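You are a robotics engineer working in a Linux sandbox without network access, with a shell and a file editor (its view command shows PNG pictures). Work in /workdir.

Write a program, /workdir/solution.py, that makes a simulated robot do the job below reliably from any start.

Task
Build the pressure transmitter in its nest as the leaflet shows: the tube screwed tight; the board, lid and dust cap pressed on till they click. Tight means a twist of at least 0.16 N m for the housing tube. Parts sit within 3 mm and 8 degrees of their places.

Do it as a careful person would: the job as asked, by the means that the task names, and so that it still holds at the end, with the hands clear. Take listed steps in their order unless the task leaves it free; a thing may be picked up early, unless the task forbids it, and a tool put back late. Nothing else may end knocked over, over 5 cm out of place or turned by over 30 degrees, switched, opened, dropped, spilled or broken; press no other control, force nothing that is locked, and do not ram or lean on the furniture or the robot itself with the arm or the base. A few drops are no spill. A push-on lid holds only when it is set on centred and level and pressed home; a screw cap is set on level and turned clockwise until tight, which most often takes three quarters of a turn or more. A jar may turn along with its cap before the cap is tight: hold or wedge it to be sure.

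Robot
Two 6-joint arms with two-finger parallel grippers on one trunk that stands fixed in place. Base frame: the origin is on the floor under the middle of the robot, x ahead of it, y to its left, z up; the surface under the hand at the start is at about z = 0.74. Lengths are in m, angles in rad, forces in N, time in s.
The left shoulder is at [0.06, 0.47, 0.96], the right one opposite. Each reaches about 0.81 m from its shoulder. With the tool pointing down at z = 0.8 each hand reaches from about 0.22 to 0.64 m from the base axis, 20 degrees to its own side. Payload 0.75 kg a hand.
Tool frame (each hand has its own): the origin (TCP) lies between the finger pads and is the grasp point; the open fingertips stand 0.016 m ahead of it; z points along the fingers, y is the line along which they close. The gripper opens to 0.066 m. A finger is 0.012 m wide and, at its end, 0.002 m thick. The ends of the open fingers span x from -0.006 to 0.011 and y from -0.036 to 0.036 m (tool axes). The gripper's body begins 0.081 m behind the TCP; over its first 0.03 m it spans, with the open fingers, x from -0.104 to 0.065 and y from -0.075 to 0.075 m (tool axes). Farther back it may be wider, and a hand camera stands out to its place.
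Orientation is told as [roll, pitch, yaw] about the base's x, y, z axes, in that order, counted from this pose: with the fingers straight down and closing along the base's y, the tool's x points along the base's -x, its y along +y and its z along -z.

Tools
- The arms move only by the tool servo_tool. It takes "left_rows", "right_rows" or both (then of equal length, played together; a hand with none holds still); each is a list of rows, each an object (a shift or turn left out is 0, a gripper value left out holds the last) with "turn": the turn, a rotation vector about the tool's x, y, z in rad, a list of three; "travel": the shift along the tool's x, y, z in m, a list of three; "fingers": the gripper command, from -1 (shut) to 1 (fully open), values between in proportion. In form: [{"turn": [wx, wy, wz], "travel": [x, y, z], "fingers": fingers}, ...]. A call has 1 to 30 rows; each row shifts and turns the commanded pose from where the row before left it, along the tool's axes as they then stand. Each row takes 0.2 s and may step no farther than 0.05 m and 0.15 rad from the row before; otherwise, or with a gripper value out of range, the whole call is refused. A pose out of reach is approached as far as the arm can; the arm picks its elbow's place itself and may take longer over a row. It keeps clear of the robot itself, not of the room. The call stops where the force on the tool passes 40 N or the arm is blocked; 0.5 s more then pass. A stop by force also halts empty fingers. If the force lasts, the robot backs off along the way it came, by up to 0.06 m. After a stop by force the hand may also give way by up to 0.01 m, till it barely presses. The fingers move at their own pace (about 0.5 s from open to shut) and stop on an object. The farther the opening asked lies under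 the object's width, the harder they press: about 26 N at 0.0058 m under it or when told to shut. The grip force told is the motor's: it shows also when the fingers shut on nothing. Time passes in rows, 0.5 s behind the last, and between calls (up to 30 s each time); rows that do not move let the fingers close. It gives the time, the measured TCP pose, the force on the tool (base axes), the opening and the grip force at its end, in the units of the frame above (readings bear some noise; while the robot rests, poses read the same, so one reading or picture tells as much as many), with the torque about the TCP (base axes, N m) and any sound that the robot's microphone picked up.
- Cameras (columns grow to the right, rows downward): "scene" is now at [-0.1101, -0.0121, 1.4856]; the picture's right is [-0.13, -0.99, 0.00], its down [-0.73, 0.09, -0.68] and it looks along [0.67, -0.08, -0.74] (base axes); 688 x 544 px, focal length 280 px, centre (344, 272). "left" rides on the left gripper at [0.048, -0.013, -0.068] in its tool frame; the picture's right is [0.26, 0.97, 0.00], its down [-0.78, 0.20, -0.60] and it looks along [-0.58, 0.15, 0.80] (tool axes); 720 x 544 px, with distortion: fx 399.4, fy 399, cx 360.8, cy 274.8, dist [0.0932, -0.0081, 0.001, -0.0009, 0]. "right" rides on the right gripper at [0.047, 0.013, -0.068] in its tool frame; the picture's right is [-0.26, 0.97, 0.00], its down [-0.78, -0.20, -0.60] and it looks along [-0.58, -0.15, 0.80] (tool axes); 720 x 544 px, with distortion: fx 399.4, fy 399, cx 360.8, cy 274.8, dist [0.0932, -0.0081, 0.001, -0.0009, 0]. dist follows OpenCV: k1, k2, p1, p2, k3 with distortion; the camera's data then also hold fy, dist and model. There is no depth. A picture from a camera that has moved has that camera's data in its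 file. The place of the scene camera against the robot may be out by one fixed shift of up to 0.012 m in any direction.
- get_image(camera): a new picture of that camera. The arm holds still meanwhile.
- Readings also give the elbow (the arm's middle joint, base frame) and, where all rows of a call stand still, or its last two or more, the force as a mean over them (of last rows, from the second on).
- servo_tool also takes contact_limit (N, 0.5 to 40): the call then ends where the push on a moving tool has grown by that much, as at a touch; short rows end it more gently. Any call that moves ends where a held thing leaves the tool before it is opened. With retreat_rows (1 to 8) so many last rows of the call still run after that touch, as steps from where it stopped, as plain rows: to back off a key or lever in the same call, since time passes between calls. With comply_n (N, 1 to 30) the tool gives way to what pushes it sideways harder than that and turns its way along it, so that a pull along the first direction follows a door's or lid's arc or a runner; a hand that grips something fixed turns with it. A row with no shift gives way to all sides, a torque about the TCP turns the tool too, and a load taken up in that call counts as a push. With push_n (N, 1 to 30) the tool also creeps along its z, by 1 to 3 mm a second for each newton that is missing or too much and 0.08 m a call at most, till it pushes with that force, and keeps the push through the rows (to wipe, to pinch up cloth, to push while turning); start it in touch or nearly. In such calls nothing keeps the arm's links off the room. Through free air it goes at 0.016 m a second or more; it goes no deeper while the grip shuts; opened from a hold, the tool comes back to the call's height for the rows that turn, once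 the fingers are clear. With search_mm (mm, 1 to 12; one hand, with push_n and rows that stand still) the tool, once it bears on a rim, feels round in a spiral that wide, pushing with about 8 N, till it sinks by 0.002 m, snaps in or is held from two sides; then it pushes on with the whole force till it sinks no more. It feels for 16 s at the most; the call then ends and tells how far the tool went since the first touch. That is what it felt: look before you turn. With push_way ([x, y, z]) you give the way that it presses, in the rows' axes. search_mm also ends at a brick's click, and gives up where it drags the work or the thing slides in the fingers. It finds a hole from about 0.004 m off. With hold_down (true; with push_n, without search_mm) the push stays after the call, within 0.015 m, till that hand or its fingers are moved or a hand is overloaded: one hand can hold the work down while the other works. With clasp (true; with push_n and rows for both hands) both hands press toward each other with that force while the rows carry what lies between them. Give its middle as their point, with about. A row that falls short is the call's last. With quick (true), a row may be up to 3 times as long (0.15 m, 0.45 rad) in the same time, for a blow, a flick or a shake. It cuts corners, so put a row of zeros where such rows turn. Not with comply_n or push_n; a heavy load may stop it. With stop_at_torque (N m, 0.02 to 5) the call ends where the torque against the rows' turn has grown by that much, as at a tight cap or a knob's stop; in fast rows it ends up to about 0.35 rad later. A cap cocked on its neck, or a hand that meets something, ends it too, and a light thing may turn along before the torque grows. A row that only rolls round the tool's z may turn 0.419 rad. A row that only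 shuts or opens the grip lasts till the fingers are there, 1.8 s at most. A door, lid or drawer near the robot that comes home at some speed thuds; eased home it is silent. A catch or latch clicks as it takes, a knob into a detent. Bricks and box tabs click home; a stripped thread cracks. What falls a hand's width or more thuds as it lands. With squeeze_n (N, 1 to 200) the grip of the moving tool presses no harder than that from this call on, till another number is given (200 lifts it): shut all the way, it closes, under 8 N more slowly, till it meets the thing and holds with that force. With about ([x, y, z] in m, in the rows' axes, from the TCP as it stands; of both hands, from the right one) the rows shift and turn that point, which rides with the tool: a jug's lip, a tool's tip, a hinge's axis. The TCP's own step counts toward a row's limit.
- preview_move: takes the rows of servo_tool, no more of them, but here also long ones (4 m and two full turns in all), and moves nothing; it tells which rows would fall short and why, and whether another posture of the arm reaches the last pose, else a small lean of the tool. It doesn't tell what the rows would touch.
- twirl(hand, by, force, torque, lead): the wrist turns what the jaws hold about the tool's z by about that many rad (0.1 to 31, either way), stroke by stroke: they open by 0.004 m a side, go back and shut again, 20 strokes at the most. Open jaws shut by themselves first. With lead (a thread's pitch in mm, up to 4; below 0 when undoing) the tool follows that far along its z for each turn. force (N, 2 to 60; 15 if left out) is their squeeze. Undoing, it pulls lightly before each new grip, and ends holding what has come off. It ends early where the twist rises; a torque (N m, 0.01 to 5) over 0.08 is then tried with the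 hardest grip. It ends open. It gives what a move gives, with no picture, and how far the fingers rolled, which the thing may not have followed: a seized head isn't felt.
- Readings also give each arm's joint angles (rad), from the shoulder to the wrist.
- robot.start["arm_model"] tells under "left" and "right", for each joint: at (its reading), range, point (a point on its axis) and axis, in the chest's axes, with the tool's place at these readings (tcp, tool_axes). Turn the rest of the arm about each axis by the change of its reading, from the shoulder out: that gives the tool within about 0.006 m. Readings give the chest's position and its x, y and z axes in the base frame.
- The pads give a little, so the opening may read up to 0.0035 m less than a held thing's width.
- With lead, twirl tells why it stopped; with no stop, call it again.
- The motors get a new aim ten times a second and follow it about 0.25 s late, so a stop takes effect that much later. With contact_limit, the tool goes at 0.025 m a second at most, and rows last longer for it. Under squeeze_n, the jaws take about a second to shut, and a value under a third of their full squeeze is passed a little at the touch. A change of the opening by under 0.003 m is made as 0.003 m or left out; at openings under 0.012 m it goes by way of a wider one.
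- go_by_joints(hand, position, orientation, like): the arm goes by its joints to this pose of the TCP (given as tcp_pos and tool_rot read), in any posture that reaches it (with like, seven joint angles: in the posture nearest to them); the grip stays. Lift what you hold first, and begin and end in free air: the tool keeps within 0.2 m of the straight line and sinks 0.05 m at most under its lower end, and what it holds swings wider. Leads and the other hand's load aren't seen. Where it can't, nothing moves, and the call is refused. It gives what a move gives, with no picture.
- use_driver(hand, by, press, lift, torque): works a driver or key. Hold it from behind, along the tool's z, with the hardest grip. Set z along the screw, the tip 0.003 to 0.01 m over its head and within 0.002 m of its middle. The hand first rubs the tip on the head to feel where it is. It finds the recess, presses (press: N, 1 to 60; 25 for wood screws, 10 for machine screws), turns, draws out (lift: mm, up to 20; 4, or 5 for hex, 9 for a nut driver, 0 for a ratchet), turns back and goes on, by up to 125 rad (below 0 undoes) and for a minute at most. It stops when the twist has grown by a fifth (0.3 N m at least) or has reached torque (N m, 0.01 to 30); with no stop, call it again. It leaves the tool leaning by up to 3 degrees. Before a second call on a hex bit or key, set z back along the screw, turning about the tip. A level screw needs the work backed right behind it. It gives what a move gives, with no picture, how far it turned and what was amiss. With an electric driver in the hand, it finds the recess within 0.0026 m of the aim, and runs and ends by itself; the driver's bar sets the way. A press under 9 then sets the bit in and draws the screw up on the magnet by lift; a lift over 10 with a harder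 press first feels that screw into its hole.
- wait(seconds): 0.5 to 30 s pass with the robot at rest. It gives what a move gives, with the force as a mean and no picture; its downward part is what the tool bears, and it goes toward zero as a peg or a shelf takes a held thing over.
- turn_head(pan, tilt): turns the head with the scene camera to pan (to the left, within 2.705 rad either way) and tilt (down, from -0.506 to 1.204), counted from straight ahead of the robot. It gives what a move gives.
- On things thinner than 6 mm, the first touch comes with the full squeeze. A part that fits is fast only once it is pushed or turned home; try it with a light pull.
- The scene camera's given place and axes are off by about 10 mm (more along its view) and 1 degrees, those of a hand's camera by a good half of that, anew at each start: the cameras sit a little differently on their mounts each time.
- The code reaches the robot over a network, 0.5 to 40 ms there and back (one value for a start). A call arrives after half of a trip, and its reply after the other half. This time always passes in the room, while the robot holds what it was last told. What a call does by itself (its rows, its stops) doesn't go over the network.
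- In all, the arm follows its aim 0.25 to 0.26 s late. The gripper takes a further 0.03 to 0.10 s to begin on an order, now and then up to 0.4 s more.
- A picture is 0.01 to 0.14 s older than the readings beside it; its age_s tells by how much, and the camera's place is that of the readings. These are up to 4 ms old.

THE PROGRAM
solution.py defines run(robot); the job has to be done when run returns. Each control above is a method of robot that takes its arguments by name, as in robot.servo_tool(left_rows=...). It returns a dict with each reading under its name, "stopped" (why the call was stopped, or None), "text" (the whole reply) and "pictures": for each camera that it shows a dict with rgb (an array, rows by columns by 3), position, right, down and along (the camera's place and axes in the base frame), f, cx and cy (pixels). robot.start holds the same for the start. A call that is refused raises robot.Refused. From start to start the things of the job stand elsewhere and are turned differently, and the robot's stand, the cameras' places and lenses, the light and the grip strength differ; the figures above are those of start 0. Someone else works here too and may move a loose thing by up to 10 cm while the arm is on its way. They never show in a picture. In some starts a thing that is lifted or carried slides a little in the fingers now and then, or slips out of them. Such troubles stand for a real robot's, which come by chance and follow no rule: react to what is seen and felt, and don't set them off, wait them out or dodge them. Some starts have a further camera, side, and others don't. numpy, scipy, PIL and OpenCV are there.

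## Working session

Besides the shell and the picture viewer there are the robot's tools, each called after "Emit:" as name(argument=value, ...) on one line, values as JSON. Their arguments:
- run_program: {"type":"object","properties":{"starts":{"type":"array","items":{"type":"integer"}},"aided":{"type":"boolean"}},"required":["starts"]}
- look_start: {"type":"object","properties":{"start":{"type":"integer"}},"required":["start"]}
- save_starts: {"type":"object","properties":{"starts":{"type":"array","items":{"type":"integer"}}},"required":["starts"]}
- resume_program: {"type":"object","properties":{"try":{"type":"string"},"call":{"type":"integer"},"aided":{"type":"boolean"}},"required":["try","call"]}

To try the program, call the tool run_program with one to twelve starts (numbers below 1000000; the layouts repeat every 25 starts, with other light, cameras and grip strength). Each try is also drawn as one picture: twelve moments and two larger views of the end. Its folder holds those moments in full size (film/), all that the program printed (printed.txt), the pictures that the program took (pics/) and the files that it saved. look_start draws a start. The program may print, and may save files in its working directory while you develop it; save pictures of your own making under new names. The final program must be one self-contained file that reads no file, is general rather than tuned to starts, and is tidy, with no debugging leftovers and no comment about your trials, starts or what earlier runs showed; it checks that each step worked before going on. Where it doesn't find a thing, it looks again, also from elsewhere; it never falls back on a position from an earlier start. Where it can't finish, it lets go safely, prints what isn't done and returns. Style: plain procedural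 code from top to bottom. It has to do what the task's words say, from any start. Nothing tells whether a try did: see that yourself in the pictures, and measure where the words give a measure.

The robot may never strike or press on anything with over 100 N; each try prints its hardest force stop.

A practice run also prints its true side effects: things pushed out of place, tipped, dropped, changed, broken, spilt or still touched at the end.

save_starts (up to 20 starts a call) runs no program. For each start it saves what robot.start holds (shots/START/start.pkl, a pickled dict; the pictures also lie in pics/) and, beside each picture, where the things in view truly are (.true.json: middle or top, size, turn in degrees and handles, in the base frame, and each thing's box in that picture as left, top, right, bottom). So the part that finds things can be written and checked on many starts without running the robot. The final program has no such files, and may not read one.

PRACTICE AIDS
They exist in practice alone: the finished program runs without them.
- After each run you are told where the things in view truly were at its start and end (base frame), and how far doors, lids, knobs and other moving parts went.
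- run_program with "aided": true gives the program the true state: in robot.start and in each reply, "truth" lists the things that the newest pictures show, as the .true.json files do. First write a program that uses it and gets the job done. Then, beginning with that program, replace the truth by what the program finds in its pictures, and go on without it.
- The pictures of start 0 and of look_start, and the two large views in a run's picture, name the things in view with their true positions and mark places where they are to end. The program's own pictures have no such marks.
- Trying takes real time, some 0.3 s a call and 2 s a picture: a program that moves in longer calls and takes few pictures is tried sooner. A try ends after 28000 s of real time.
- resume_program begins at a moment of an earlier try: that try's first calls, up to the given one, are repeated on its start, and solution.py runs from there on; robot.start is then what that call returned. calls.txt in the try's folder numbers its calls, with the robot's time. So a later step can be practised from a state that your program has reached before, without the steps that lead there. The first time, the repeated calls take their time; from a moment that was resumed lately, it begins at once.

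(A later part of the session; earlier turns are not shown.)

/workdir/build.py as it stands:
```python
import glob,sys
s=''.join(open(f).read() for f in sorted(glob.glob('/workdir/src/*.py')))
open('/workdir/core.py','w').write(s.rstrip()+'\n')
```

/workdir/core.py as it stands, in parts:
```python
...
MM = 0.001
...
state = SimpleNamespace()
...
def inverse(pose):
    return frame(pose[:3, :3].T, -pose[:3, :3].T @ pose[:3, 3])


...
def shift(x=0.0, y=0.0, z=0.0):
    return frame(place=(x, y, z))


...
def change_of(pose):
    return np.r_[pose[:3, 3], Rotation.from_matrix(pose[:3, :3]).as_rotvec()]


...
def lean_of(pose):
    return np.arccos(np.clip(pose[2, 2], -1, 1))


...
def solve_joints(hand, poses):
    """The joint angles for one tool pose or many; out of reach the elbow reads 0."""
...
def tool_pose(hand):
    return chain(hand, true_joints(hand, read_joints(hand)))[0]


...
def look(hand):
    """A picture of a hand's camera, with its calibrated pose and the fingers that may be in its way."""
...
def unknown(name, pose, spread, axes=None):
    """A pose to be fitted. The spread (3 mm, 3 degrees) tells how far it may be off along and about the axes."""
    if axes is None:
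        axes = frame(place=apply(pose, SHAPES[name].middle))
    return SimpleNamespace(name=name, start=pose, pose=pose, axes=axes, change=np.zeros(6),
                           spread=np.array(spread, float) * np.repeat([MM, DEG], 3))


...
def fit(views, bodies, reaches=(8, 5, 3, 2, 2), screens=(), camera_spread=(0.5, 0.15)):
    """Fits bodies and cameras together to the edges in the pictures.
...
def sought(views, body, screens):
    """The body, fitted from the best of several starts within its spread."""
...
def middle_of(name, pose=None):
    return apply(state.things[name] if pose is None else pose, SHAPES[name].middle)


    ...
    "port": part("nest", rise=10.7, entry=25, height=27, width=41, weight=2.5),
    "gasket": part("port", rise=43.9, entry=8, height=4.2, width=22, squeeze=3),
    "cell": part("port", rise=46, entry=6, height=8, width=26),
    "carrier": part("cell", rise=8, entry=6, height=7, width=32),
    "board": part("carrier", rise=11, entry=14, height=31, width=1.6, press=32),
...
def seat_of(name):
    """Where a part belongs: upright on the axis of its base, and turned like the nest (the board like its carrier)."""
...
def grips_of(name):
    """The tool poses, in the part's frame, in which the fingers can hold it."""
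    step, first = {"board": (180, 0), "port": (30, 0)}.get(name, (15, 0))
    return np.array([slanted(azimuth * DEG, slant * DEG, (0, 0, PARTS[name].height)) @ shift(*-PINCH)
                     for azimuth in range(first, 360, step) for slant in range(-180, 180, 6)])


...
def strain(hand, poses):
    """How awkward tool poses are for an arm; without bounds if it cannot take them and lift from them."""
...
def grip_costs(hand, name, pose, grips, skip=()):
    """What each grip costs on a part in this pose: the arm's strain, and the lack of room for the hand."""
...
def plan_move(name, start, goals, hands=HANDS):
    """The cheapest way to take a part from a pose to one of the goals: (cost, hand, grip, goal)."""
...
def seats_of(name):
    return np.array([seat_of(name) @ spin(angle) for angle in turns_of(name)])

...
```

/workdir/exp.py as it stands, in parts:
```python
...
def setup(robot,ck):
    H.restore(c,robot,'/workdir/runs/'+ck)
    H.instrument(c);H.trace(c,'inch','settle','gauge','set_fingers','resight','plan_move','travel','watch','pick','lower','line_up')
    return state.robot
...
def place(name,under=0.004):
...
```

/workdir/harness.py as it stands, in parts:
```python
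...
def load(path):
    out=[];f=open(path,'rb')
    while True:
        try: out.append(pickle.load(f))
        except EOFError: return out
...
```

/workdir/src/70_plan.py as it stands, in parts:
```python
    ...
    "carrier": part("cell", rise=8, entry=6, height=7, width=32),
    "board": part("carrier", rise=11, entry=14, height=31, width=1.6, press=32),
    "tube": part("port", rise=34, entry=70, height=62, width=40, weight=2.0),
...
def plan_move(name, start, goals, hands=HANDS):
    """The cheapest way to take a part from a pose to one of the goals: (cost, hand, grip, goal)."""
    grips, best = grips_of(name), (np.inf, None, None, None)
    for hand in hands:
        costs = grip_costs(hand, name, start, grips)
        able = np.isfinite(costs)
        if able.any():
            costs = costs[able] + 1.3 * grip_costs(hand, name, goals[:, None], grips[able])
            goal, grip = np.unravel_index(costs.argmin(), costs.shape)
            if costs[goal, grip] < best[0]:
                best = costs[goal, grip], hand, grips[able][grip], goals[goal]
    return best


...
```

View /workdir/v/a.png

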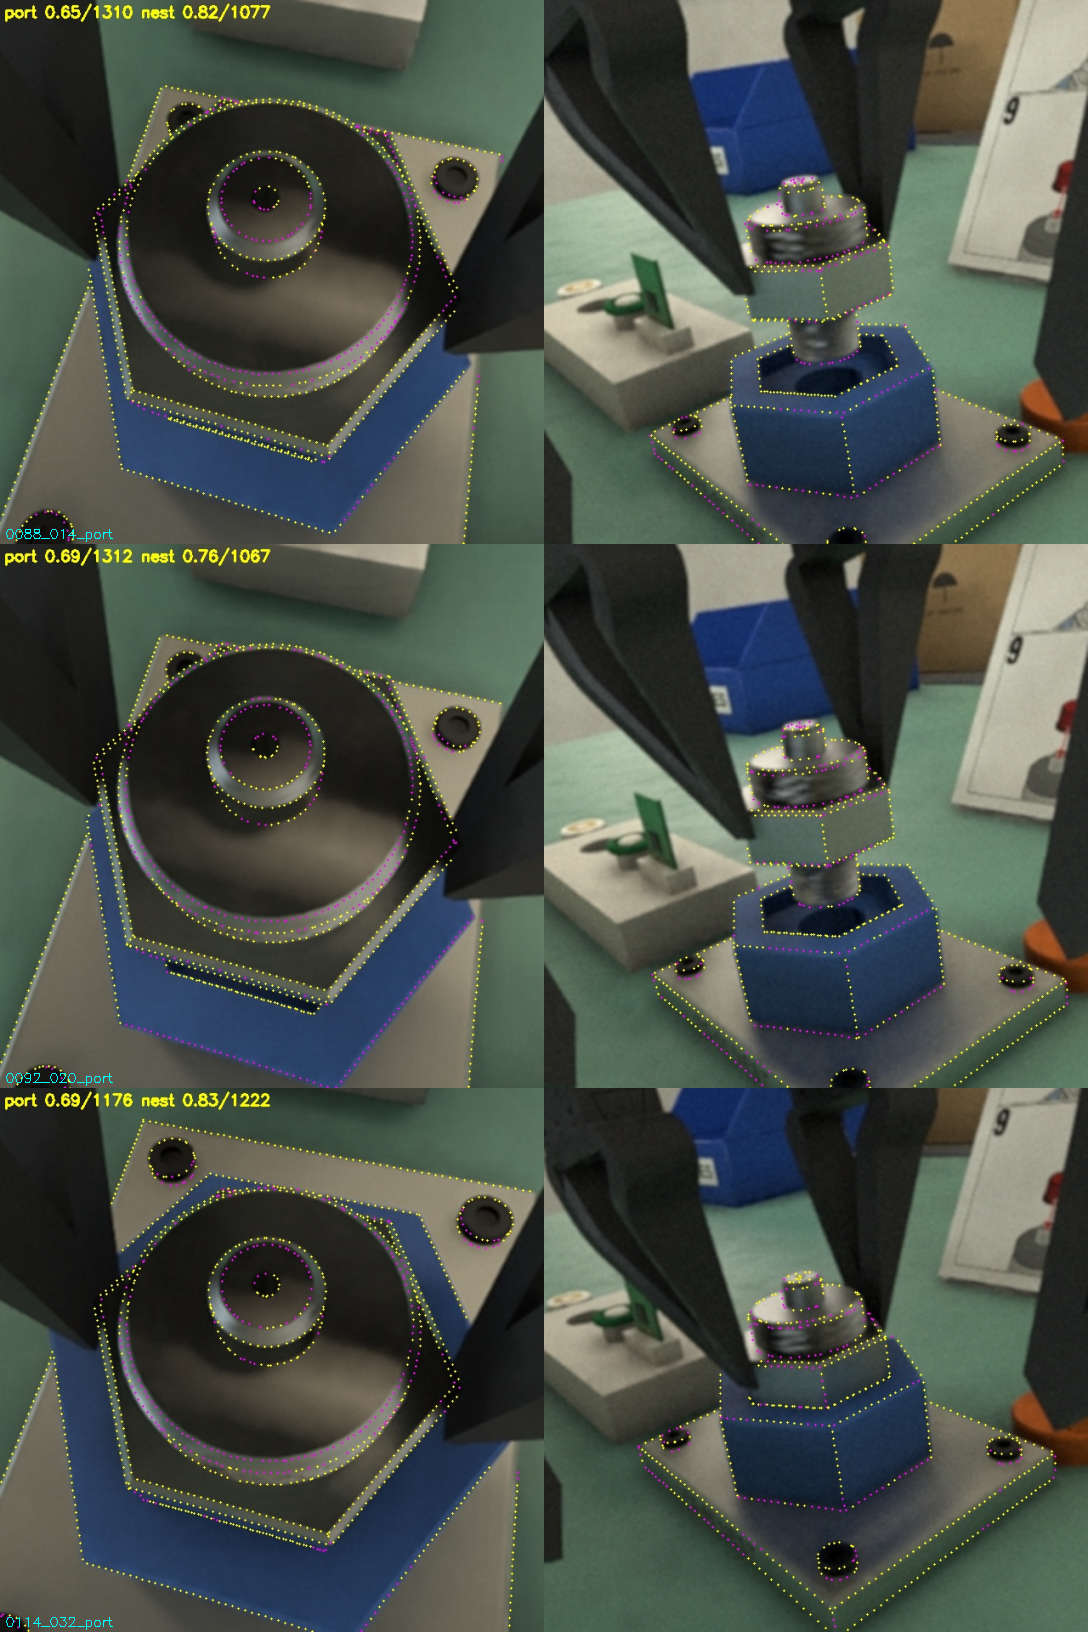

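```bash
cd /workdir; cat > t6.py <<'EOF'
import core as c, harness as H, numpy as np, pickle, sys
from core import state,MM,inverse,shift
from types import SimpleNamespace as NS
n,d=pickle.load(open('runs/019_start1/ck_port.pkl','rb'));vars(state).update(d)
L=H.load('runs/019_start1/replies.pkl')
port=state.things.pop('port');state.built=[]
class R:
    def get_image(s,camera): return s.r
state.robot=R()
intool=None
for i,(nm,kw,r) in enumerate(L):
    if nm=='servo_tool': state.reply=r
    if nm=='get_image' and kw['camera']!='scene' and 80<i+59<115:
        state.robot.r=r;v=c.look(kw['camera'])
        T=c.tool_pose('left')
        if intool is None: intool=inverse(T)@shift(0.6*MM,-.2*MM,28*MM)@port
        nest=c.unknown('nest',state.things['nest'],c.FIXED)
        cam=c.fit([v],[nest],(10,8,6,4,3,2,2),[('port',T@intool)],(3,1))[0]
        rel=inverse(v.pose)@cam.pose
        b=c.sought([NS(**{**vars(v),'pose':cam.pose})],c.unknown('port',T@intool,(1.5,.5,2,1,4,1),T@shift(*c.PINCH)),[])
        print(i+59,kw['camera'],c.change_of(rel)*1000,'%.2f'%nest.support,nest.count,'| port in cam',c.change_of(inverse(cam.pose)@b.pose)*1000,'%.2f'%b.support, r['pictures'][kw['camera']].get('age_s'))
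EOF
python3 t6.py
```

```text
81 left [-0.43  0.64  0.49  3.33  1.3  -0.49] 0.88 497 | port in cam [   -5.23   -27.69   116.05 -1068.57  2651.06   581.17] 0.69 0.034
82 right [-0.13  1.07  0.4   6.35 -0.84  0.34] 0.75 589 | port in cam [   3.25   -6.09  211.24  301.86 2547.31 1731.45] 0.68 0.014
87 left [-0.24  0.61  0.39  4.18  1.24 -0.17] 0.81 491 | port in cam [   -5.26   -27.93   116.11 -1064.61  2647.38   588.06] 0.67 0.019
88 right [-0.2   0.46  0.15  3.92 -0.47 -1.01] 0.80 592 | port in cam [   3.44   -6.4   209.7   294.39 2558.66 1737.  ] 0.61 0.022
91 left [-0.25  0.74  0.91  4.22  0.91 -0.38] 0.78 490 | port in cam [   -5.1    -27.23   116.18 -1072.69  2662.32   567.33] 0.71 0.047
92 right [-0.26  0.55  0.24  4.17 -0.55  0.02] 0.77 595 | port in cam [   4.25   -7.89  210.76  300.88 2574.35 1715.71] 0.66 0.026
95 left [-0.58  1.06  0.79  6.59  1.97 -0.45] 0.85 445 | port in cam [   -5.15   -27.66   116.08 -1069.4   2654.38   580.99] 0.70 0.031
96 right [-0.21  0.75  0.22  5.22 -0.6  -0.56] 0.74 594 | port in cam [   3.69   -7.62  209.99  302.3  2557.19 1718.33] 0.68 0.034
113 left [-0.08  0.66  0.73  4.26  0.62 -0.43] 0.89 598 | port in cam [   -5.11   -27.51   115.83 -1070.39  2652.96   588.72] 0.69 0.047
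114 right [-0.16  1.28  0.63  7.61 -0.23  0.49] 0.74 529 | port in cam [  -0.51  -30.    216.03  303.64 2483.33 1793.24] 0.55 0.016
```

```bash
cd /workdir; cat > t7.py <<'EOF'
import harness as H, numpy as np, cv2
L=H.load('runs/019_start1/replies.pkl')
ims={i:L[i-59][2]['pictures']['left']['rgb'] for i in (81,87,91,95,113)}
cv2.imwrite('v/a.png',np.hstack([ims[87],ims[91]])[::-1,::-1,::-1])
g={i:cv2.GaussianBlur(cv2.cvtColor(v,cv2.COLOR_RGB2GRAY),(0,0),1) for i,v in ims.items()}
pts=cv2.goodFeaturesToTrack(g[81],40,0.02,15)
for i in (87,91,95,113):
    p,st,er=cv2.calcOpticalFlowPyrLK(g[81],g[i],pts,None,winSize=(21,21),maxLevel=1)
    d=(p-pts)[:,0];k=(abs(pts[:,0,0]-345)<80)&(abs(pts[:,0,1]-250)<90)
    if i==87: print(pts[k,0].astype(int).tolist())
    print(i,d[k].round(1).tolist())
EOF
python3 t7.py
```

```text
[[378, 227], [401, 287], [381, 298], [273, 287], [420, 178], [333, 270], [323, 230], [288, 286], [374, 258], [272, 184]]
87 [[0.10000000149011612, 0.20000000298023224], [0.10000000149011612, -0.4000000059604645], [1.7999999523162842, -1.399999976158142], [-0.8999999761581421, -2.0], [0.5, 1.0], [-0.699999988079071, -0.4000000059604645], [0.699999988079071, -1.5], [-0.699999988079071, -0.5], [1.0, -1.399999976158142], [0.5, -0.699999988079071]]
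91 [[0.10000000149011612, 0.0], [0.4000000059604645, -0.800000011920929], [3.4000000953674316, -2.5999999046325684], [-1.2999999523162842, -2.700000047683716], [0.5, 1.100000023841858], [-0.699999988079071, -0.30000001192092896], [0.699999988079071, -1.5], [-0.800000011920929, -0.6000000238418579], [1.0, -1.399999976158142], [0.30000001192092896, -0.6000000238418579]]
95 [[0.10000000149011612, 0.20000000298023224], [0.0, -0.10000000149011612], [0.30000001192092896, -0.20000000298023224], [0.0, -0.20000000298023224], [-0.10000000149011612, -0.10000000149011612], [-0.6000000238418579, -0.4000000059604645], [0.4000000059604645, -0.5], [-0.10000000149011612, -0.10000000149011612], [0.4000000059604645, -0.6000000238418579], [0.20000000298023224, -0.20000000298023224]]
113 [[-1.5, 0.8999999761581421], [-13.199999809265137, 17.0], [49.79999923706055, -26.299999237060547], [-13.600000381469727, 8.600000381469727], [-3.0999999046325684, -2.700000047683716], [-2.5999999046325684, 0.800000011920929], [2.299999952316284, -0.800000011920929], [-18.799999237060547, -18.0], [0.6000000238418579, 0.699999988079071], [1.600000023841858, -1.100000023841858]]
```

```bash
cd /workdir; sed -i 's/rise=43.9, entry=8, height=4.2/rise=43.9, entry=8, height=0.5/; s/rise=46, entry=6, height=8/rise=46, entry=6, height=6/; s/rise=8, entry=6, height=7/rise=8, entry=6, height=5/' src/70_plan.py; python3 build.py; cat > t3.py <<'EOF'
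import core as c, harness as H, numpy as np, pickle, time, sys
from core import state
n,d=pickle.load(open('runs/'+sys.argv[1],'rb'));vars(state).update(d)
for k,p in state.things.items(): print(k,c.middle_of(k)*1000,np.degrees(c.lean_of(p)))
for name in c.PARTS:
    if name in state.built: continue
    t=time.time()
    cost,hand,grip,goal=c.plan_move(name,state.things[name],c.seats_of(name))
    print(name,cost,hand,time.time()-t)
    if hand: print('  ',c.solve_joints(hand,state.things[name]@grip),c.solve_joints(hand,goal@grip), np.degrees(np.arccos(-(goal@grip)[2,2])))
    else:
        for h in c.HANDS:
            g=c.grips_of(name);print('  ',h,np.isfinite(c.strain(h,state.things[name]@g)).sum(),np.isfinite(c.grip_costs(h,name,state.things[name],g)).sum(),np.isfinite(c.grip_costs(h,name,c.seats_of(name)[:,None],g)).sum())
    state.things[name]=c.seat_of(name);state.built.append(name)
EOF
python3 t3.py 019_start1/ck_port.pkl
```

```text
nest [454.96   1.62 756.97] 0.0
holder [442.34 145.99 756.29] 0.2637709729375395
tube [ 420.49 -257.97  758.83] 90.5277474384064
lid [ 451.24 -158.21  752.87] 0.5877394096831297
cell [454.73 257.97 746.03] 0.24883901622847923
carrier [516.95 -43.28 752.17] 0.13236795850087976
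cap [ 517.52 -114.78  748.15] 0.0015998087039780708
gasket [442.27 136.03 771.26] 0.2637709729375395
board [442.19 101.05 780.15] 0.2637709729375395
port [454.95   1.31 775.66] 0.13885152145349
gasket inf None 0.18772315979003906
   left 371 86 0
   right 24 0 0
cell 2.4748075412289245 left 0.2094409465789795
   [-0.49  0.56  1.86 -0.02  0.52  0.05] [-0.88  0.96  0.85  0.02  1.13 -0.11] 11.999999999999988
carrier inf None 0.1147465705871582
   left 47 0 0
   right 124 1 0
board 1.8957566323315809 left 0.06876349449157715
   [-0.71  0.71  1.37 -0.2   0.93  0.97] [-0.83  0.98  0.66 -0.14  1.35  0.76] 11.999999999999988
tube 8.155855727192456 right 0.08853793144226074
   [0.1  0.77 1.7  0.87 1.19 0.69] [ 0.9   0.61  1.53 -0.25  0.28  0.32] 42.0
lid 0.5286819228893159 right 0.17177176475524902
   [ 0.66  0.67  1.61  0.05  0.67 -0.16] [ 0.88  0.91  0.71 -0.02  1.31  0.09] 11.999999999999988
cap inf None 0.12352991104125977
   left 0 0 0
   right 249 140 0
```

```bash
cd /workdir; sed -i 's/rise=46, entry=6, height=6/rise=46, entry=6, height=8/; s/rise=8, entry=6, height=5/rise=8, entry=6, height=7/; s/goals\[:, None\], grips\[able\])/goals[:, None], grips[able], state.built)/' src/70_plan.py; python3 build.py; python3 t3.py 019_start1/ck_port.pkl | tail -14
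cat > solution.py <<'EOF'
import sys; sys.path.insert(0,'/workdir')
from exp import *
def run(robot):
    r=setup(robot,'019_start1/ck_port.pkl')
    place('gasket',-0.002)
EOF
```

```text
gasket 2.081931575935366 left 0.20331287384033203
   [-0.71  0.64  1.58 -0.02  0.7   0.09] [-0.88  0.97  0.85  0.02  1.11 -0.11] 11.999999999999988
cell 0.516183547692989 left 0.2604861259460449
   [-0.49  0.55  1.86 -0.02  0.52  0.05] [-0.88  0.96  0.84  0.02  1.13 -0.11] 11.999999999999988
carrier 9.51244707446148 right 0.12420344352722168
   [ 0.84  1.1   0.77 -0.28  1.09 -2.11] [ 0.92  0.85  1.05 -0.14  0.95 -2.69] 18.000000000000007
board 1.8957566323315809 left 0.060111045837402344
   [-0.71  0.71  1.37 -0.2   0.93  0.97] [-0.83  0.98  0.66 -0.14  1.35  0.76] 11.999999999999988
tube 8.155855727192456 right 0.08465266227722168
   [0.1  0.77 1.7  0.87 1.19 0.69] [ 0.9   0.61  1.53 -0.25  0.28  0.32] 42.0
lid 0.5286819228893159 right 0.17581605911254883
   [ 0.66  0.67  1.61  0.05  0.67 -0.16] [ 0.88  0.91  0.71 -0.02  1.31  0.09] 11.999999999999988
cap 0.7171006699207798 right 0.1181328296661377
   [ 0.65  0.9   1.15  0.03  0.88 -0.14] [ 0.88  0.91  0.67 -0.02  1.36  0.09] 11.999999999999988
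```

Emit:
resume_program(try="019_start1", call=122, aided=true)

```text
start 1: the program ran to its end; ended at 218 s after 35 calls; force stops 0; side effects: none; picture: runs/020_start1/film.png
truly, at the start (base frame, m): pressure port middle [0.543, 0.083, 0.766], turned -62.0 degrees; sealing gasket middle [0.438, 0.134, 0.772], turned -91.0 degrees; measuring cell middle [0.451, 0.256, 0.747], turned -76.0 degrees; board carrier middle [0.513, -0.044, 0.752], turned 55.0 degrees; circuit board middle [0.438, 0.099, 0.781], turned -91.0 degrees; housing tube middle [0.414, -0.259, 0.761], turned -66.0 degrees; connector lid middle [0.445, -0.16, 0.754], turned 113.0 degrees; dust cap middle [0.515, -0.115, 0.748], turned 138.0 degrees; parts holder middle [0.438, 0.144, 0.757], turned -91.0 degrees
truly, at the end (base frame, m): pressure port middle [0.45, 0.0, 0.777], turned -90.0 degrees; sealing gasket middle [0.45, 0.0, 0.797], turned -90.0 degrees; measuring cell middle [0.451, 0.256, 0.747], turned -76.0 degrees; board carrier middle [0.513, -0.044, 0.752], turned 55.0 degrees; circuit board middle [0.438, 0.099, 0.781], turned -91.0 degrees; housing tube middle [0.414, -0.259, 0.761], turned -66.0 degrees; connector lid middle [0.445, -0.16, 0.754], turned 113.0 degrees; dust cap middle [0.515, -0.115, 0.748], turned 138.0 degrees; parts holder middle [0.438, 0.144, 0.757], turned -91.0 degrees
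== checkpoint gasket after call 157
```

```bash
cd /workdir; cat runs/020_start1/log.txt; ls runs/020_start1/fits
```

```text
122 plan_move   gasket 2.08 left q [-0.71  0.64  1.58 -0.02  0.7   0.09] [-0.88  0.97  0.85  0.02  1.11 -0.11]
123 set_fingers left True 0.0580 -> 0.0576 0.0N
124 travel left True 
125 resight  True gasket [442.4  135.31 770.88]
126 set_fingers left True 0.0576 -> 0.0576 0.0N
128 resight  True gasket [442.22 135.53 770.87]
129 set_fingers left True 0.0330 -> 0.0327 0.0N
130 inch left True [ 0.3  0.3 -0.5  2.9 -1.3 -3.1] z785.5 push 0 F[8.1, -7.6, -4.9] w32.7 clicks 0
130 settle left True [ 0.33  0.34 -0.45  2.87 -1.32 -3.05]
132 inch left True [ 0.3  0.6 -0.4  3.2  1.6  2.2] z769.5 push 0 F[-2.8, 2.3, 2.3] w32.7 clicks 0
133 inch left True [-0.2  0.3 -0.5  0.4  4.5  3.9] z769.6 push 0 F[2.1, -0.4, -1.1] w32.7 clicks 0
133 settle left True [-0.16  0.26 -0.46  0.37  4.53  3.94]
134 set_fingers left True 0.0000 -> 0.0211 5.1N
135 pick left True 
136 travel left True 
137 set_fingers right True 0.0660 -> 0.0659 0.1N
138 travel right True 
138 watch left True 
139 inch left True [-0.1 -0.8  2.6 -0.6  0.6 -4.6] z802.0 push 0 F[0.2, -1.5, 2.6] w21.1 clicks 0
140 inch left True [ 0.4 -0.3  1.3  2.5 -2.  -3.9] z803.2 push 0 F[7.5, -9.4, -4.7] w21.1 clicks 0
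141 inch left True [ 0.3 -0.   0.9  3.4 -1.3 -3.9] z803.7 push 0 F[1.9, -1.3, -4.7] w21.1 clicks 0
141 settle left True [ 0.32 -0.04  0.85  3.43 -1.31 -3.87]
143 gauge left True rel [-0.13 -0.41 10.35 -8.07  7.75  0.  ] intool [ 2.76 -0.17 16.2 ] axis [-219.2     4.58 -975.67]
143 line_up left True 
144 inch left True [-0.4 -0.7  0.3 -1.4  3.   1.7] z802.0 push 0 F[0.2, -0.8, -4.2] w21.1 clicks 0
145 inch left True [-0.5  0.7 -0.4  3.4  2.4  1. ] z800.5 push 0 F[-11.2, 13.5, 2.1] w21.1 clicks 0
146 inch left True [ 0.9 -1.1  0.6 -7.3 -6.3  0.6] z798.1 push 0 F[-9.3, 11.2, 0.8] w21.1 clicks 0
147 inch left True [ 0.1 -0.7  0.7 -3.3 -1.6  1.4] z795.7 push 0 F[6.8, -10.0, 0.3] w21.1 clicks 0
147 lower left -5.4449865380279405e-05 
149 gauge left True rel [-0.27  0.1   2.04  3.48  5.14  0.  ] intool [ 2.71 -0.61 16.05] axis [-217.04   -0.25 -976.16]
rel to base [-0.26  0.1  45.94  4.41 -0.42 -0.  ]
TRUTH pressure port [0.45, 0.0, 0.777] -90.0 0 [0.751, 0.803]
TRUTH sealing gasket [0.45, 0.0, 0.799] -90.0 0 [0.797, 0.802]
151 set_fingers left True 0.0321 -> 0.0321 0.0N
rel to base [ 0.15 -0.03 44.13  4.35 -4.87 -0.  ] 0.941747572815534
TRUTH pressure port [0.45, 0.0, 0.777] -90.0 0 [0.751, 0.803]
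TRUTH sealing gasket [0.45, 0.0, 0.797] -90.0 0 [0.795, 0.8]
156 travel right True 
157 travel left True 
0125_001_holder.jpg
0125_002_gasket.jpg
0128_003_holder.jpg
0128_004_gasket.jpg
0143_010_gasket.jpg
0149_016_gasket.jpg
0154_022_gasket.jpg
```

```bash
cd /workdir; cat > solution.py <<'EOF'
import sys; sys.path.insert(0,'/workdir')
from exp import *
def run(robot):
    r=setup(robot,'020_start1/ck_gasket.pkl')
    place('cell',0.006) and place('carrier',0.01)
EOF
```

```text
(no output)
```

Emit:
resume_program(try="020_start1", call=157, aided=true)

```text
start 1: the program ran to its end; ended at 351 s after 111 calls; force stops 0; side effects: none; picture: runs/021_start1/film.png
truly, at the start (base frame, m): pressure port middle [0.543, 0.083, 0.766], turned -62.0 degrees; sealing gasket middle [0.438, 0.134, 0.772], turned -91.0 degrees; measuring cell middle [0.451, 0.256, 0.747], turned -76.0 degrees; board carrier middle [0.513, -0.044, 0.752], turned 55.0 degrees; circuit board middle [0.438, 0.099, 0.781], turned -91.0 degrees; housing tube middle [0.414, -0.259, 0.761], turned -66.0 degrees; connector lid middle [0.445, -0.16, 0.754], turned 113.0 degrees; dust cap middle [0.515, -0.115, 0.748], turned 138.0 degrees; parts holder middle [0.438, 0.144, 0.757], turned -91.0 degrees
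truly, at the end (base frame, m): pressure port middle [0.45, 0.0, 0.777], turned -90.0 degrees; sealing gasket middle [0.45, 0.0, 0.797], turned -90.0 degrees; measuring cell middle [0.45, 0.001, 0.806], turned -90.0 degrees; board carrier middle [0.45, 0.001, 0.819], turned 90.0 degrees; circuit board middle [0.438, 0.099, 0.781], turned -91.0 degrees; housing tube middle [0.414, -0.259, 0.761], turned -66.0 degrees; connector lid middle [0.445, -0.16, 0.754], turned 113.0 degrees; dust cap middle [0.515, -0.115, 0.748], turned 138.0 degrees; parts holder middle [0.438, 0.144, 0.757], turned -91.0 degrees
== checkpoint cell after call 210
== checkpoint carrier after call 268
```

```bash
cd /workdir; cat runs/021_start1/log.txt | grep -v travel; ls runs/021_start1/fits
```

```text
157 plan_move   cell 0.51 left q [-0.49  0.55  1.86 -0.02  0.52  0.05] [-0.88  0.96  0.85  0.02  1.13 -0.11]
158 set_fingers left True 0.0620 -> 0.0621 0.0N
160 resight  True cell [454.8  257.57 746.03]
161 set_fingers left True 0.0621 -> 0.0621 0.1N
163 resight  True cell [454.43 257.49 745.93]
164 set_fingers left True 0.0370 -> 0.0370 0.0N
165 inch left True [ 2.1  0.3 -0.1 -4.2 -4.7  2. ] z764.9 push 0 F[2.9, -0.7, -5.3] w37.0 clicks 0
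166 inch left True [ 0.5  0.8 -0.7 -2.1  1.3 -3.6] z765.5 push 0 F[-3.7, 1.5, -0.6] w37.0 clicks 0
167 inch left True [-0.   0.9  0.7 -1.7  3.2 -0.7] z764.1 push 0 F[-5.7, 3.0, 2.9] w37.0 clicks 0
168 inch left True [ 0.6 -0.4  0.8 -1.8 -2.6  1. ] z764.0 push 0 F[1.1, 0.4, -5.4] w37.0 clicks 0
168 settle left True [ 0.55 -0.36  0.82 -1.75 -2.56  0.95]
170 inch left True [ 0.9 -0.   0.6  3.4 -1.5  0.9] z746.5 push 0 F[-5.9, 3.5, 3.3] w37.0 clicks 0
171 inch left True [-0.9 -0.8  0.1 -1.3  7.2  6.3] z747.0 push 0 F[-1.6, 0.9, -1.2] w37.0 clicks 0
172 inch left True [-0.1  0.1 -0.   4.7  2.4 -1.6] z747.1 push 0 F[2.4, -2.1, -2.3] w37.0 clicks 0
172 settle left True [-0.05  0.12 -0.04  4.67  2.39 -1.55]
173 set_fingers left True 0.0000 -> 0.0245 33.1N
174 pick left True 
176 set_fingers right True 0.0660 -> 0.0659 0.1N
177 watch left True 
178 inch left True [-0.3  1.1 -3.   4.9  2.7  0.8] z807.6 push 0 F[1.8, -2.5, 2.8] w24.5 clicks 0
179 inch left True [-0.2 -1.1 -0.2 -2.6  2.9  1.6] z804.8 push 0 F[-3.5, 3.9, 1.9] w24.5 clicks 0
180 inch left True [ 0.9  0.1 -0.4  3.  -2.3  1.6] z805.0 push 0 F[-1.8, 1.6, -2.7] w24.5 clicks 0
181 inch left True [ 0.7  0.  -0.6  2.4 -1.2  2.2] z805.2 push 0 F[-3.6, 4.1, -0.8] w24.5 clicks 0
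182 inch left True [ 0.5  0.1 -0.8  3.  -0.6  2.1] z805.4 push 0 F[-6.2, 5.9, -2.5] w24.5 clicks 0
182 settle left True [ 0.46  0.13 -0.77  3.04 -0.6   2.12]
184 gauge left True rel [-1.11 -0.06  6.26  0.97  5.43  0.  ] intool [ 4.39 -0.14 19.54] axis [-215.51   -4.24 -976.49]
185 inch left True [-1.1  1.1 -4.4  6.1  8.9  1.3] z809.1 push 0 F[13.1, -16.4, -2.1] w24.5 clicks 0
186 inch left True [ 0.8 -1.3  0.5 -6.8 -1.4  1.4] z804.2 push 0 F[2.9, -2.6, 2.3] w24.5 clicks 0
187 inch left True [-0.8  0.3 -0.3  0.6  4.6  1.2] z805.0 push 0 F[3.3, -4.7, -0.4] w24.5 clicks 0
188 inch left True [ 1.1 -1.  -1.1 -5.6 -5.4 -0.3] z805.8 push 0 F[-8.8, 8.8, -1.6] w24.5 clicks 0
189 inch left True [-0.8  1.6  0.9  4.2  2.7  0.4] z803.8 push 0 F[-3.3, 5.8, 0.8] w24.5 clicks 0
190 inch left True [ 1.1 -1.1  1.1 -7.8 -5.   0.5] z803.6 push 0 F[4.3, -6.2, -5.4] w24.5 clicks 0
191 inch left True [-0.  -0.1  0.7 -2.7 -0.3  1.3] z804.0 push 0 F[1.6, -2.0, -1.7] w24.5 clicks 0
191 settle left True [-0.05 -0.15  0.66 -2.66 -0.26  1.32]
193 gauge left True rel [-0.08  0.09  8.22  2.82  2.46  0.  ] intool [ 4.41 -0.19 19.64] axis [-216.96   -3.74 -976.17]
193 line_up left True 
194 inch left True [ 0.1 -0.3  0.6 -0.  -3.2 -0.1] z801.5 push 0 F[-3.3, 3.5, -0.4] w24.5 clicks 0
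195 inch left True [-0.5  0.6 -0.8  1.8  0.   0.8] z800.5 push 0 F[-7.0, 8.6, 3.3] w24.5 clicks 0
196 inch left True [-0.2  0.2 -0.1 -0.5 -1.7  1. ] z798.9 push 0 F[-5.0, 4.8, 3.3] w24.5 clicks 0
197 inch left True [-0.2  0.2 -1.8 -0.3 -1.5  1. ] z798.8 push 0 F[8.6, -11.7, 3.7] w24.5 clicks 0
198 inch left True [-0.7  0.6 -1.8  1.8  1.1  1. ] z798.8 push 2 F[-6.7, 8.7, 6.9] w24.5 clicks 0
199 inch left True [-0.6  0.5 -1.8  2.4  1.4  1.4] z798.8 push 3 F[-4.7, 6.4, 5.3] w24.5 clicks 0
200 inch left True [-0.5  0.3 -1.7  0.8  0.2  1.3] z798.7 push 5 F[3.4, -4.1, 11.0] w24.5 clicks 0
200 lower left 0.009040441987917203 
202 gauge left True rel [ 0.09 -0.06  3.17  4.26  6.87  0.01] intool [ 4.43 -0.36 19.43] axis [-225.56   -4.43 -974.22]
rel to base [ 0.09 -0.06 49.17 -1.73  0.88  0.  ]
TRUTH pressure port [0.45, 0.0, 0.777] -90.0 0 [0.751, 0.803]
TRUTH measuring cell [0.45, 0.0, 0.807] -90.0 0 [0.8, 0.814]
204 set_fingers left True 0.0355 -> 0.0355 0.0N
rel to base [-0.01  0.31 49.05  3.76 -0.81  0.  ] 0.967551622418879
TRUTH pressure port [0.45, 0.0, 0.777] -90.0 0 [0.751, 0.803]
TRUTH measuring cell [0.45, 0.0, 0.807] -90.0 0 [0.8, 0.814]
210 plan_move   carrier 9.52 right q [ 0.84  1.1   0.77 -0.28  1.09 -2.11] [ 0.92  0.85  1.04 -0.14  0.96 -2.69]
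211 set_fingers right True 0.0660 -> 0.0659 0.1N
213 resight  True carrier [518.03 -42.14 752.7 ]
214 set_fingers right True 0.0659 -> 0.0659 0.2N
216 resight  True carrier [517.88 -41.87 752.52]
217 set_fingers right True 0.0430 -> 0.0429 0.1N
218 inch right True [ 0.3 -1.5  0.2 -0.2  5.2 -4.1] z776.8 push 0 F[1.4, 2.5, -4.8] w42.9 clicks 0
219 inch right True [ 0.7 -0.1 -1.7  6.   1.2  0.6] z778.7 push 0 F[4.3, 4.9, 0.2] w42.9 clicks 0
220 inch right True [ 0.7 -0.2  1.5  2.8 -3.5  0.5] z775.5 push 0 F[-10.6, -13.0, 2.0] w42.9 clicks 0
221 inch right True [-1.  -0.3 -0.8  1.2  5.1  0.9] z777.8 push 0 F[13.4, 14.5, -4.1] w42.9 clicks 0
222 inch right True [-0.6  0.3 -0.7  3.8  3.3  1.8] z777.7 push 0 F[7.0, 9.1, -1.7] w42.9 clicks 0
222 settle right True [-0.59  0.27 -0.74  3.82  3.32  1.79]
224 inch right True [ 0.2  1.3  1.1  0.8 -3.6  2.4] z746.1 push 0 F[1.9, 0.9, -5.6] w42.9 clicks 0
225 inch right True [-0.1 -0.9 -0.7 -2.   5.8  3.8] z747.9 push 0 F[2.2, 2.5, -1.0] w42.9 clicks 0
226 inch right True [ 0.5  2.  -0.4  5.9 -6.4  2.3] z747.5 push 0 F[-3.6, -3.3, -0.6] w42.9 clicks 0
227 inch right True [-0.5  0.1 -1.2 -3.9 -5.1  1.6] z748.3 push 0 F[-6.6, -7.8, -0.6] w42.9 clicks 0
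228 inch right True [-1.3  0.1 -1.5 -2.9 -1.1 -2.3] z748.6 push 0 F[-4.0, -3.9, 2.6] w42.9 clicks 0
229 inch right True [ 1.2  2.   2.7 10.9 -9.5 -1.4] z744.4 push 0 F[-11.8, -13.2, 2.4] w42.9 clicks 0
230 inch right True [-0.4 -0.5  2.  -0.9 -1.7 -1.6] z745.1 push 0 F[3.2, 4.4, -5.3] w42.9 clicks 0
231 inch right True [-1.3 -1.7 -2.5 -6.5  3.  -1.7] z749.7 push 0 F[13.7, 15.8, -6.3] w42.9 clicks 0
232 inch right True [-0.6  0.7 -0.   3.7 -2.1 -1.7] z747.1 push 0 F[-6.3, -5.7, 2.5] w42.9 clicks 0
233 inch right True [-0.4 -0.8  0.3 -0.2  0.4 -4.7] z746.8 push 0 F[5.3, 5.9, -1.8] w42.9 clicks 0
233 settle right True [-0.37 -0.79  0.35 -0.22  0.41 -4.66]
234 set_fingers right True 0.0000 -> 0.0314 33.1N
235 pick right True 
237 set_fingers left True 0.0660 -> 0.0655 0.1N
238 watch right True 
239 inch right True [-0.3 -1.6 -1.3 -4.5  2.3  1. ] z817.2 push 0 F[-1.6, -2.1, 2.4] w31.4 clicks 0
240 inch right True [-0.3  0.2 -0.5  3.7  2.3  0.4] z816.4 push 0 F[-2.5, -4.4, 0.9] w31.4 clicks 0
240 settle right True [-0.32  0.17 -0.54  3.65  2.26  0.37]
242 gauge right True rel [-1.91  1.08  8.59 -7.    6.16 -2.4 ] intool [ 2.39  0.67 16.74] axis [ 304.65    0.61 -952.46]
243 inch right True [-0.4 -0.3 -0.6 -3.1  3.   2.3] z816.4 push 0 F[-9.4, -12.1, 0.8] w31.4 clicks 0
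244 inch right True [ 0.1  0.9 -0.3  2.1  0.4  3. ] z816.1 push 0 F[2.5, 3.5, -0.5] w31.4 clicks 0
245 inch right True [ 0.9 -0.7 -0.4 -5.5 -3.5  4.5] z816.2 push 0 F[1.4, 2.1, -0.5] w31.4 clicks 0
246 inch right True [-1.5 -0.  -1.1 -3.1  8.   2.7] z816.8 push 0 F[2.8, 1.8, -0.6] w31.4 clicks 0
247 inch right True [ 0.8 -0.4 -0.5 -4.3 -2.8  2.7] z816.3 push 0 F[-1.1, -1.9, -1.2] w31.4 clicks 0
248 inch right True [-0.1 -0.5 -1.  -4.9  0.6  1.1] z816.8 push 0 F[1.6, 4.1, -1.2] w31.4 clicks 0
248 settle right True [-0.06 -0.49 -0.98 -4.94  0.6   1.12]
250 gauge right True rel [ 0.33 -0.16  9.92 -1.59 -1.5   0.86] intool [ 2.4   0.75 16.88] axis [ 305.51   -2.83 -952.19]
250 line_up right True 
251 inch right True [ 0.2  0.1  1.4  2.7 -0.1 -1. ] z813.4 push 0 F[-6.7, -8.9, 0.8] w31.4 clicks 0
252 inch right True [-0.5  1.   0.5  5.8 -1.9  0.9] z811.1 push 0 F[-9.3, -11.5, 3.4] w31.4 clicks 0
253 inch right True [-1.3  0.3 -1.5  0.4  1.8  0. ] z810.8 push 0 F[8.3, 9.2, 4.1] w31.4 clicks 0
254 inch right True [-1.3  0.3 -1.9  0.2  2.   0.1] z810.8 push 2 F[-4.5, -6.4, 7.2] w31.4 clicks 0
255 inch right True [ 0.4  1.8  3.6  8.1 -8.6  2.1] z805.4 push 3 F[-7.9, -10.4, 4.1] w31.4 clicks 0
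256 inch right True [-0.3  0.6 -1.7  0.8 -2.6 -1.2] z805.4 push 1 F[4.6, 6.4, 7.3] w31.4 clicks 0
257 inch right True [-0.5  0.4 -1.9  0.1 -1.1 -0.7] z805.5 push 3 F[-3.6, -5.3, 8.9] w31.4 clicks 0
258 inch right True [-0.5  0.4 -1.8 -0.2 -0.7 -0.8] z805.5 push 5 F[-6.7, -9.6, 10.7] w31.4 clicks 0
258 lower right 0.008768276816836229 
260 gauge right True rel [ -0.52  -0.53  -1.01 -15.95  -6.31   1.22] intool [ 2.33  0.8  16.69] axis [ 288.83   -5.96 -957.36]
rel to base [   -0.66     0.4      6.99   -12.95    15.33 -1307.8 ]
TRUTH measuring cell [0.45, 0.001, 0.807] -90.0 0 [0.8, 0.814]
TRUTH board carrier [0.45, 0.001, 0.819] 90.0 0 [0.806, 0.832]
262 set_fingers right True 0.0424 -> 0.0424 0.0N
rel to base [    0.23    -0.96     6.91     3.66     4.55 -1314.69] 0.7463126843657817
TRUTH measuring cell [0.45, 0.001, 0.806] -90.0 0 [0.799, 0.813]
TRUTH board carrier [0.45, 0.001, 0.819] 90.0 0 [0.806, 0.831]
0160_001_cell.jpg
0163_002_cell.jpg
0184_008_cell.jpg
0193_014_cell.jpg
0202_020_cell.jpg
0207_026_cell.jpg
0213_027_carrier.jpg
0216_028_carrier.jpg
0242_034_carrier.jpg
0250_040_carrier.jpg
0260_046_carrier.jpg
0265_052_carrier.jpg
```

```bash
cd /workdir; sed -i 's/rise=46, entry=6, height=8/rise=49, entry=4, height=6/; s/rise=8, entry=6, height=7/rise=7, entry=7, height=5.5/; s/rise=11, entry=14, height=31/rise=11, entry=14, height=27/' src/70_plan.py; python3 build.py; cat > solution.py <<'EOF'
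import sys; sys.path.insert(0,'/workdir')
from exp import *
def run(robot):
    r=setup(robot,'021_start1/ck_carrier.pkl')
    place('board',0.008)
EOF
```

```text
(no output)
```

Emit:
resume_program(try="021_start1", call=268, aided=true)

```text
start 1: the program ran to its end; ended at 424 s after 64 calls; force stops 1, the hardest at 40 N; side effects: none; picture: runs/022_start1/film.png
truly, at the start (base frame, m): pressure port middle [0.543, 0.083, 0.766], turned -62.0 degrees; sealing gasket middle [0.438, 0.134, 0.772], turned -91.0 degrees; measuring cell middle [0.451, 0.256, 0.747], turned -76.0 degrees; board carrier middle [0.513, -0.044, 0.752], turned 55.0 degrees; circuit board middle [0.438, 0.099, 0.781], turned -91.0 degrees; housing tube middle [0.414, -0.259, 0.761], turned -66.0 degrees; connector lid middle [0.445, -0.16, 0.754], turned 113.0 degrees; dust cap middle [0.515, -0.115, 0.748], turned 138.0 degrees; parts holder middle [0.438, 0.144, 0.757], turned -91.0 degrees
truly, at the end (base frame, m): pressure port middle [0.45, 0.0, 0.777], turned -90.0 degrees; board carrier middle [0.45, 0.001, 0.819], turned 91.0 degrees; circuit board middle [0.45, 0.001, 0.836], turned -89.0 degrees; housing tube middle [0.414, -0.259, 0.761], turned -66.0 degrees; connector lid middle [0.445, -0.16, 0.754], turned 113.0 degrees; dust cap middle [0.515, -0.115, 0.748], turned 138.0 degrees; parts holder middle [0.439, 0.143, 0.757], turned -90.0 degrees
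the left arm stopped in row 2 (left hand): the force on the tool passed its limit at 40 N (the readings are from after the stop); the commanded pose is now the measured one
== checkpoint board after call 332
```

```bash
cd /workdir; cat runs/022_start1/log.txt | grep -v travel; ls runs/022_start1/fits
```

```text
268 plan_move   board 1.80 left q [-0.71  0.72  1.37 -0.2   0.93  0.97] [-0.82  0.98  0.67 -0.15  1.34  0.77]
269 set_fingers left True 0.0376 -> 0.0374 0.0N
271 resight  True board [442.02 100.33 779.73]
272 set_fingers left True 0.0374 -> 0.0374 0.0N
274 resight  True board [441.93 100.34 779.71]
275 set_fingers left True 0.0126 -> 0.0125 0.1N
276 inch left True [-1.5 -1.6 -1.   0.6  3.3 -8.5] z811.5 push 0 F[2.9, -2.6, -6.1] w12.5 clicks 0
277 inch left True [-0.7  0.9 -0.6  6.9  6.3  3.4] z811.2 push 0 F[-2.8, 2.5, 2.2] w12.5 clicks 0
278 inch left True [-0.1 -1.1 -0.4 -2.2  3.4  3.9] z810.9 push 0 F[0.0, 0.1, -2.8] w12.5 clicks 0
279 inch left True [-0.9 -0.8 -0.6 -0.1  6.6  3.1] z811.1 push 0 F[6.3, -4.0, -0.9] w12.5 clicks 0
280 inch left True [-0.1  0.2 -0.8  4.9  3.3  3.2] z811.3 push 0 F[6.6, -5.0, -1.6] w12.5 clicks 0
280 settle left True [-0.15  0.23 -0.79  4.91  3.3   3.2 ]
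282 inch left True [ 0.7 -0.3  0.8 -0.9 -1.1 -5.1] z787.1 push 0 F[-2.0, 1.8, 2.1] w12.5 clicks 0
283 inch left True [-0.4  0.3  0.7  2.   3.  -5.3] z787.2 push 0 F[3.2, -2.6, -0.3] w12.5 clicks 0
284 inch left True [ 0.6 -0.2  0.6 -1.5 -1.7 -4.4] z787.3 push 0 F[1.2, -2.6, -5.3] w12.5 clicks 0
285 inch left True [ 0.   0.2  0.3  0.7  1.4 -4. ] z787.6 push 0 F[2.6, -1.9, -0.1] w12.5 clicks 0
285 settle left True [ 0.03  0.19  0.28  0.73  1.36 -3.98]
286 set_fingers left True 0.0000 -> 0.0004 33.1N
287 pick left True 
289 set_fingers right True 0.0660 -> 0.0659 0.2N
290 watch left True 
291 inch left True [-0.1 -1.8  1.9 -4.9 -7.9 -2.3] z831.6 push 0 F[11.8, -13.4, -1.8] w0.4 clicks 0
292 inch left True [-0.2 -0.  -1.  -0.8 -0.5 -1.7] z834.5 push 0 F[9.9, -11.0, -2.1] w0.4 clicks 0
292 settle left True [-0.18 -0.02 -1.   -0.79 -0.54 -1.66]
294 gauge left True rel [  0.3    0.95  18.46   2.56 -11.23  -6.65] intool [ 3.55  0.41 15.49] axis [-194.71   -0.02 -980.86]
295 inch left True [ 0.2  0.6  0.6  4.5 -0.9 -2.8] z832.6 push 0 F[-11.0, 12.9, -0.8] w0.4 clicks 0
296 inch left True [-0.1  1.   1.   4.8 -0.8 -2.6] z832.3 push 0 F[-6.5, 7.7, 0.8] w0.4 clicks 0
297 inch left True [-1.  -0.9 -1.2 -2.2  3.8 -2.2] z834.5 push 0 F[14.5, -17.3, -0.7] w0.4 clicks 0
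298 inch left True [-1.7  0.4  1.   2.9  6.8 -4. ] z832.3 push 0 F[-1.6, 2.4, 1.4] w0.4 clicks 0
299 inch left True [-1.2  0.1 -2.1 -0.3  3.7 -1.7] z835.4 push 0 F[-1.3, 2.1, -3.8] w0.4 clicks 0
300 inch left True [-0.9 -0.4  1.6 -1.8  2.3 -3.1] z831.6 push 0 F[6.7, -6.7, -4.2] w0.4 clicks 0
301 inch left True [ 0.2  0.2 -1.   1.9 -3.  -2.2] z834.3 push 0 F[7.9, -7.9, -3.4] w0.4 clicks 0
301 settle left True [ 0.19  0.22 -1.05  1.94 -2.95 -2.19]
303 gauge left True rel [  0.08  -0.2   18.22  -4.54   1.39 -11.03] intool [ 3.59  0.4  15.45] axis [-197.93    1.54 -980.22]
303 line_up left True 
304 inch left True [-0.2 -0.5 -0.8 -1.3  0.2  2.5] z833.3 push 0 F[16.5, -18.6, 0.2] w0.4 clicks 0
305 inch left True [-0.3  0.4  1.4  1.1 -0.   1.8] z830.1 push 0 F[-2.1, 1.6, 2.0] w0.4 clicks 0
306 inch left True [-0.1  0.2  0.5  0.5 -0.7  0.6] z827.8 push 0 F[14.4, -15.7, -2.4] w0.4 clicks 0
307 inch left True [ 1.2 -1.6  2.4 -6.6 -4.9  0.1] z823.6 push 0 F[-3.1, 4.2, -2.2] w0.4 clicks 0
308 inch left True [ 1.2 -0.5  3.4 -4.2 -7.2 -1.2] z818.4 push 0 F[-10.9, 12.9, 0.7] w0.4 clicks 0
309 inch left True [ 0.7 -0.5 -1.7 -1.2 -2.4 -2.2] z818.3 push 0 F[16.9, -18.7, -0.5] w0.4 clicks 0
310 inch left True [-0.7  1.  -0.9  2.9  0.  -2.9] z817.4 push 2 F[-11.5, 11.9, 5.5] w0.4 clicks 0
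311 inch left True [ 0.2  0.  -2.   4.3  1.1 -4.2] z817.6 push 0 F[16.1, -17.8, -0.2] w0.4 clicks 0
312 inch left True [ 0.2  0.3 -0.7  6.3  1.9 -3.3] z816.5 push 2 F[1.2, -2.1, 8.1] w0.4 clicks 0
313 inch left True [-0.5  1.1 -2.   7.7  3.2 -2.9] z816.7 push 0 F[-13.8, 13.7, 1.6] w0.4 clicks 0
314 inch left True [-0.6  1.  -1.6  5.5  5.4 -2.1] z816.5 push 2 F[-6.3, 6.1, 5.4] w0.4 clicks 0
315 inch left True [-0.7  1.1 -1.7  2.1  2.8 -0.1] z816.3 push 3 F[-11.6, 12.0, 7.3] w0.4 clicks 0
316 inch left True [ 0.2  0.1 -1.8  5.2  6.5  2.2] z816.3 push 5 F[14.8, -17.4, 2.7] w0.4 clicks 0
317 inch left True [-0.5  0.6 -1.6 -2.9  4.4  4.2] z816.1 push 8 F[-6.3, 6.6, 12.0] w0.4 clicks 0
318 inch left True [ 0.7  0.  -2.2  0.   6.2  2.7] z816.5 push 11 F[12.6, -15.8, 7.5] w0.4 clicks 0
319 inch left True [-0.3  0.4 -1.1 -2.1  1.5  2.7] z815.9 push 15 F[-10.1, 11.7, 17.6] w0.4 clicks 0
320 inch left True [ 1.3 -0.1 -2.2 -2.1  2.1  5.2] z816.3 push 19 F[12.8, -15.5, 13.6] w0.4 clicks 0
321 inch left True [ 0.7 -0.  -1.5 -3.8  6.7  5.9] z816.0 push 25 F[-13.7, 12.4, 26.8] w0.4 clicks 0
322 inch left False [ 0.3 -0.  -1.9 -3.6  7.7  6.2] z816.1 push 31 F[-2.2, 1.6, 3.3] w0.4 clicks 0
322 lower left 0.007861991915463329 
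324 gauge left True rel [ 0.8  -0.67  0.18  8.6  -2.56 -8.02] intool [ 3.25  0.16 15.53] axis [-192.18    0.71 -981.36]
rel to base [ 0.84 -0.65 11.18 11.61 -8.9  -8.01]
TRUTH board carrier [0.45, 0.001, 0.819] 91.0 0 [0.806, 0.831]
TRUTH circuit board [0.45, 0.001, 0.836] -89.0 0 [0.817, 0.855]
326 set_fingers left True 0.0114 -> 0.0114 0.1N
rel to base [ 0.34  0.31 10.9   9.87 -9.92 -5.81] 0.8160919540229885
TRUTH board carrier [0.45, 0.001, 0.819] 91.0 0 [0.806, 0.831]
TRUTH circuit board [0.45, 0.001, 0.836] -89.0 0 [0.817, 0.855]
0271_001_holder.jpg
0271_002_board.jpg
0274_003_holder.jpg
0274_004_board.jpg
0294_010_board.jpg
0303_016_board.jpg
0324_022_board.jpg
0329_028_board.jpg
```

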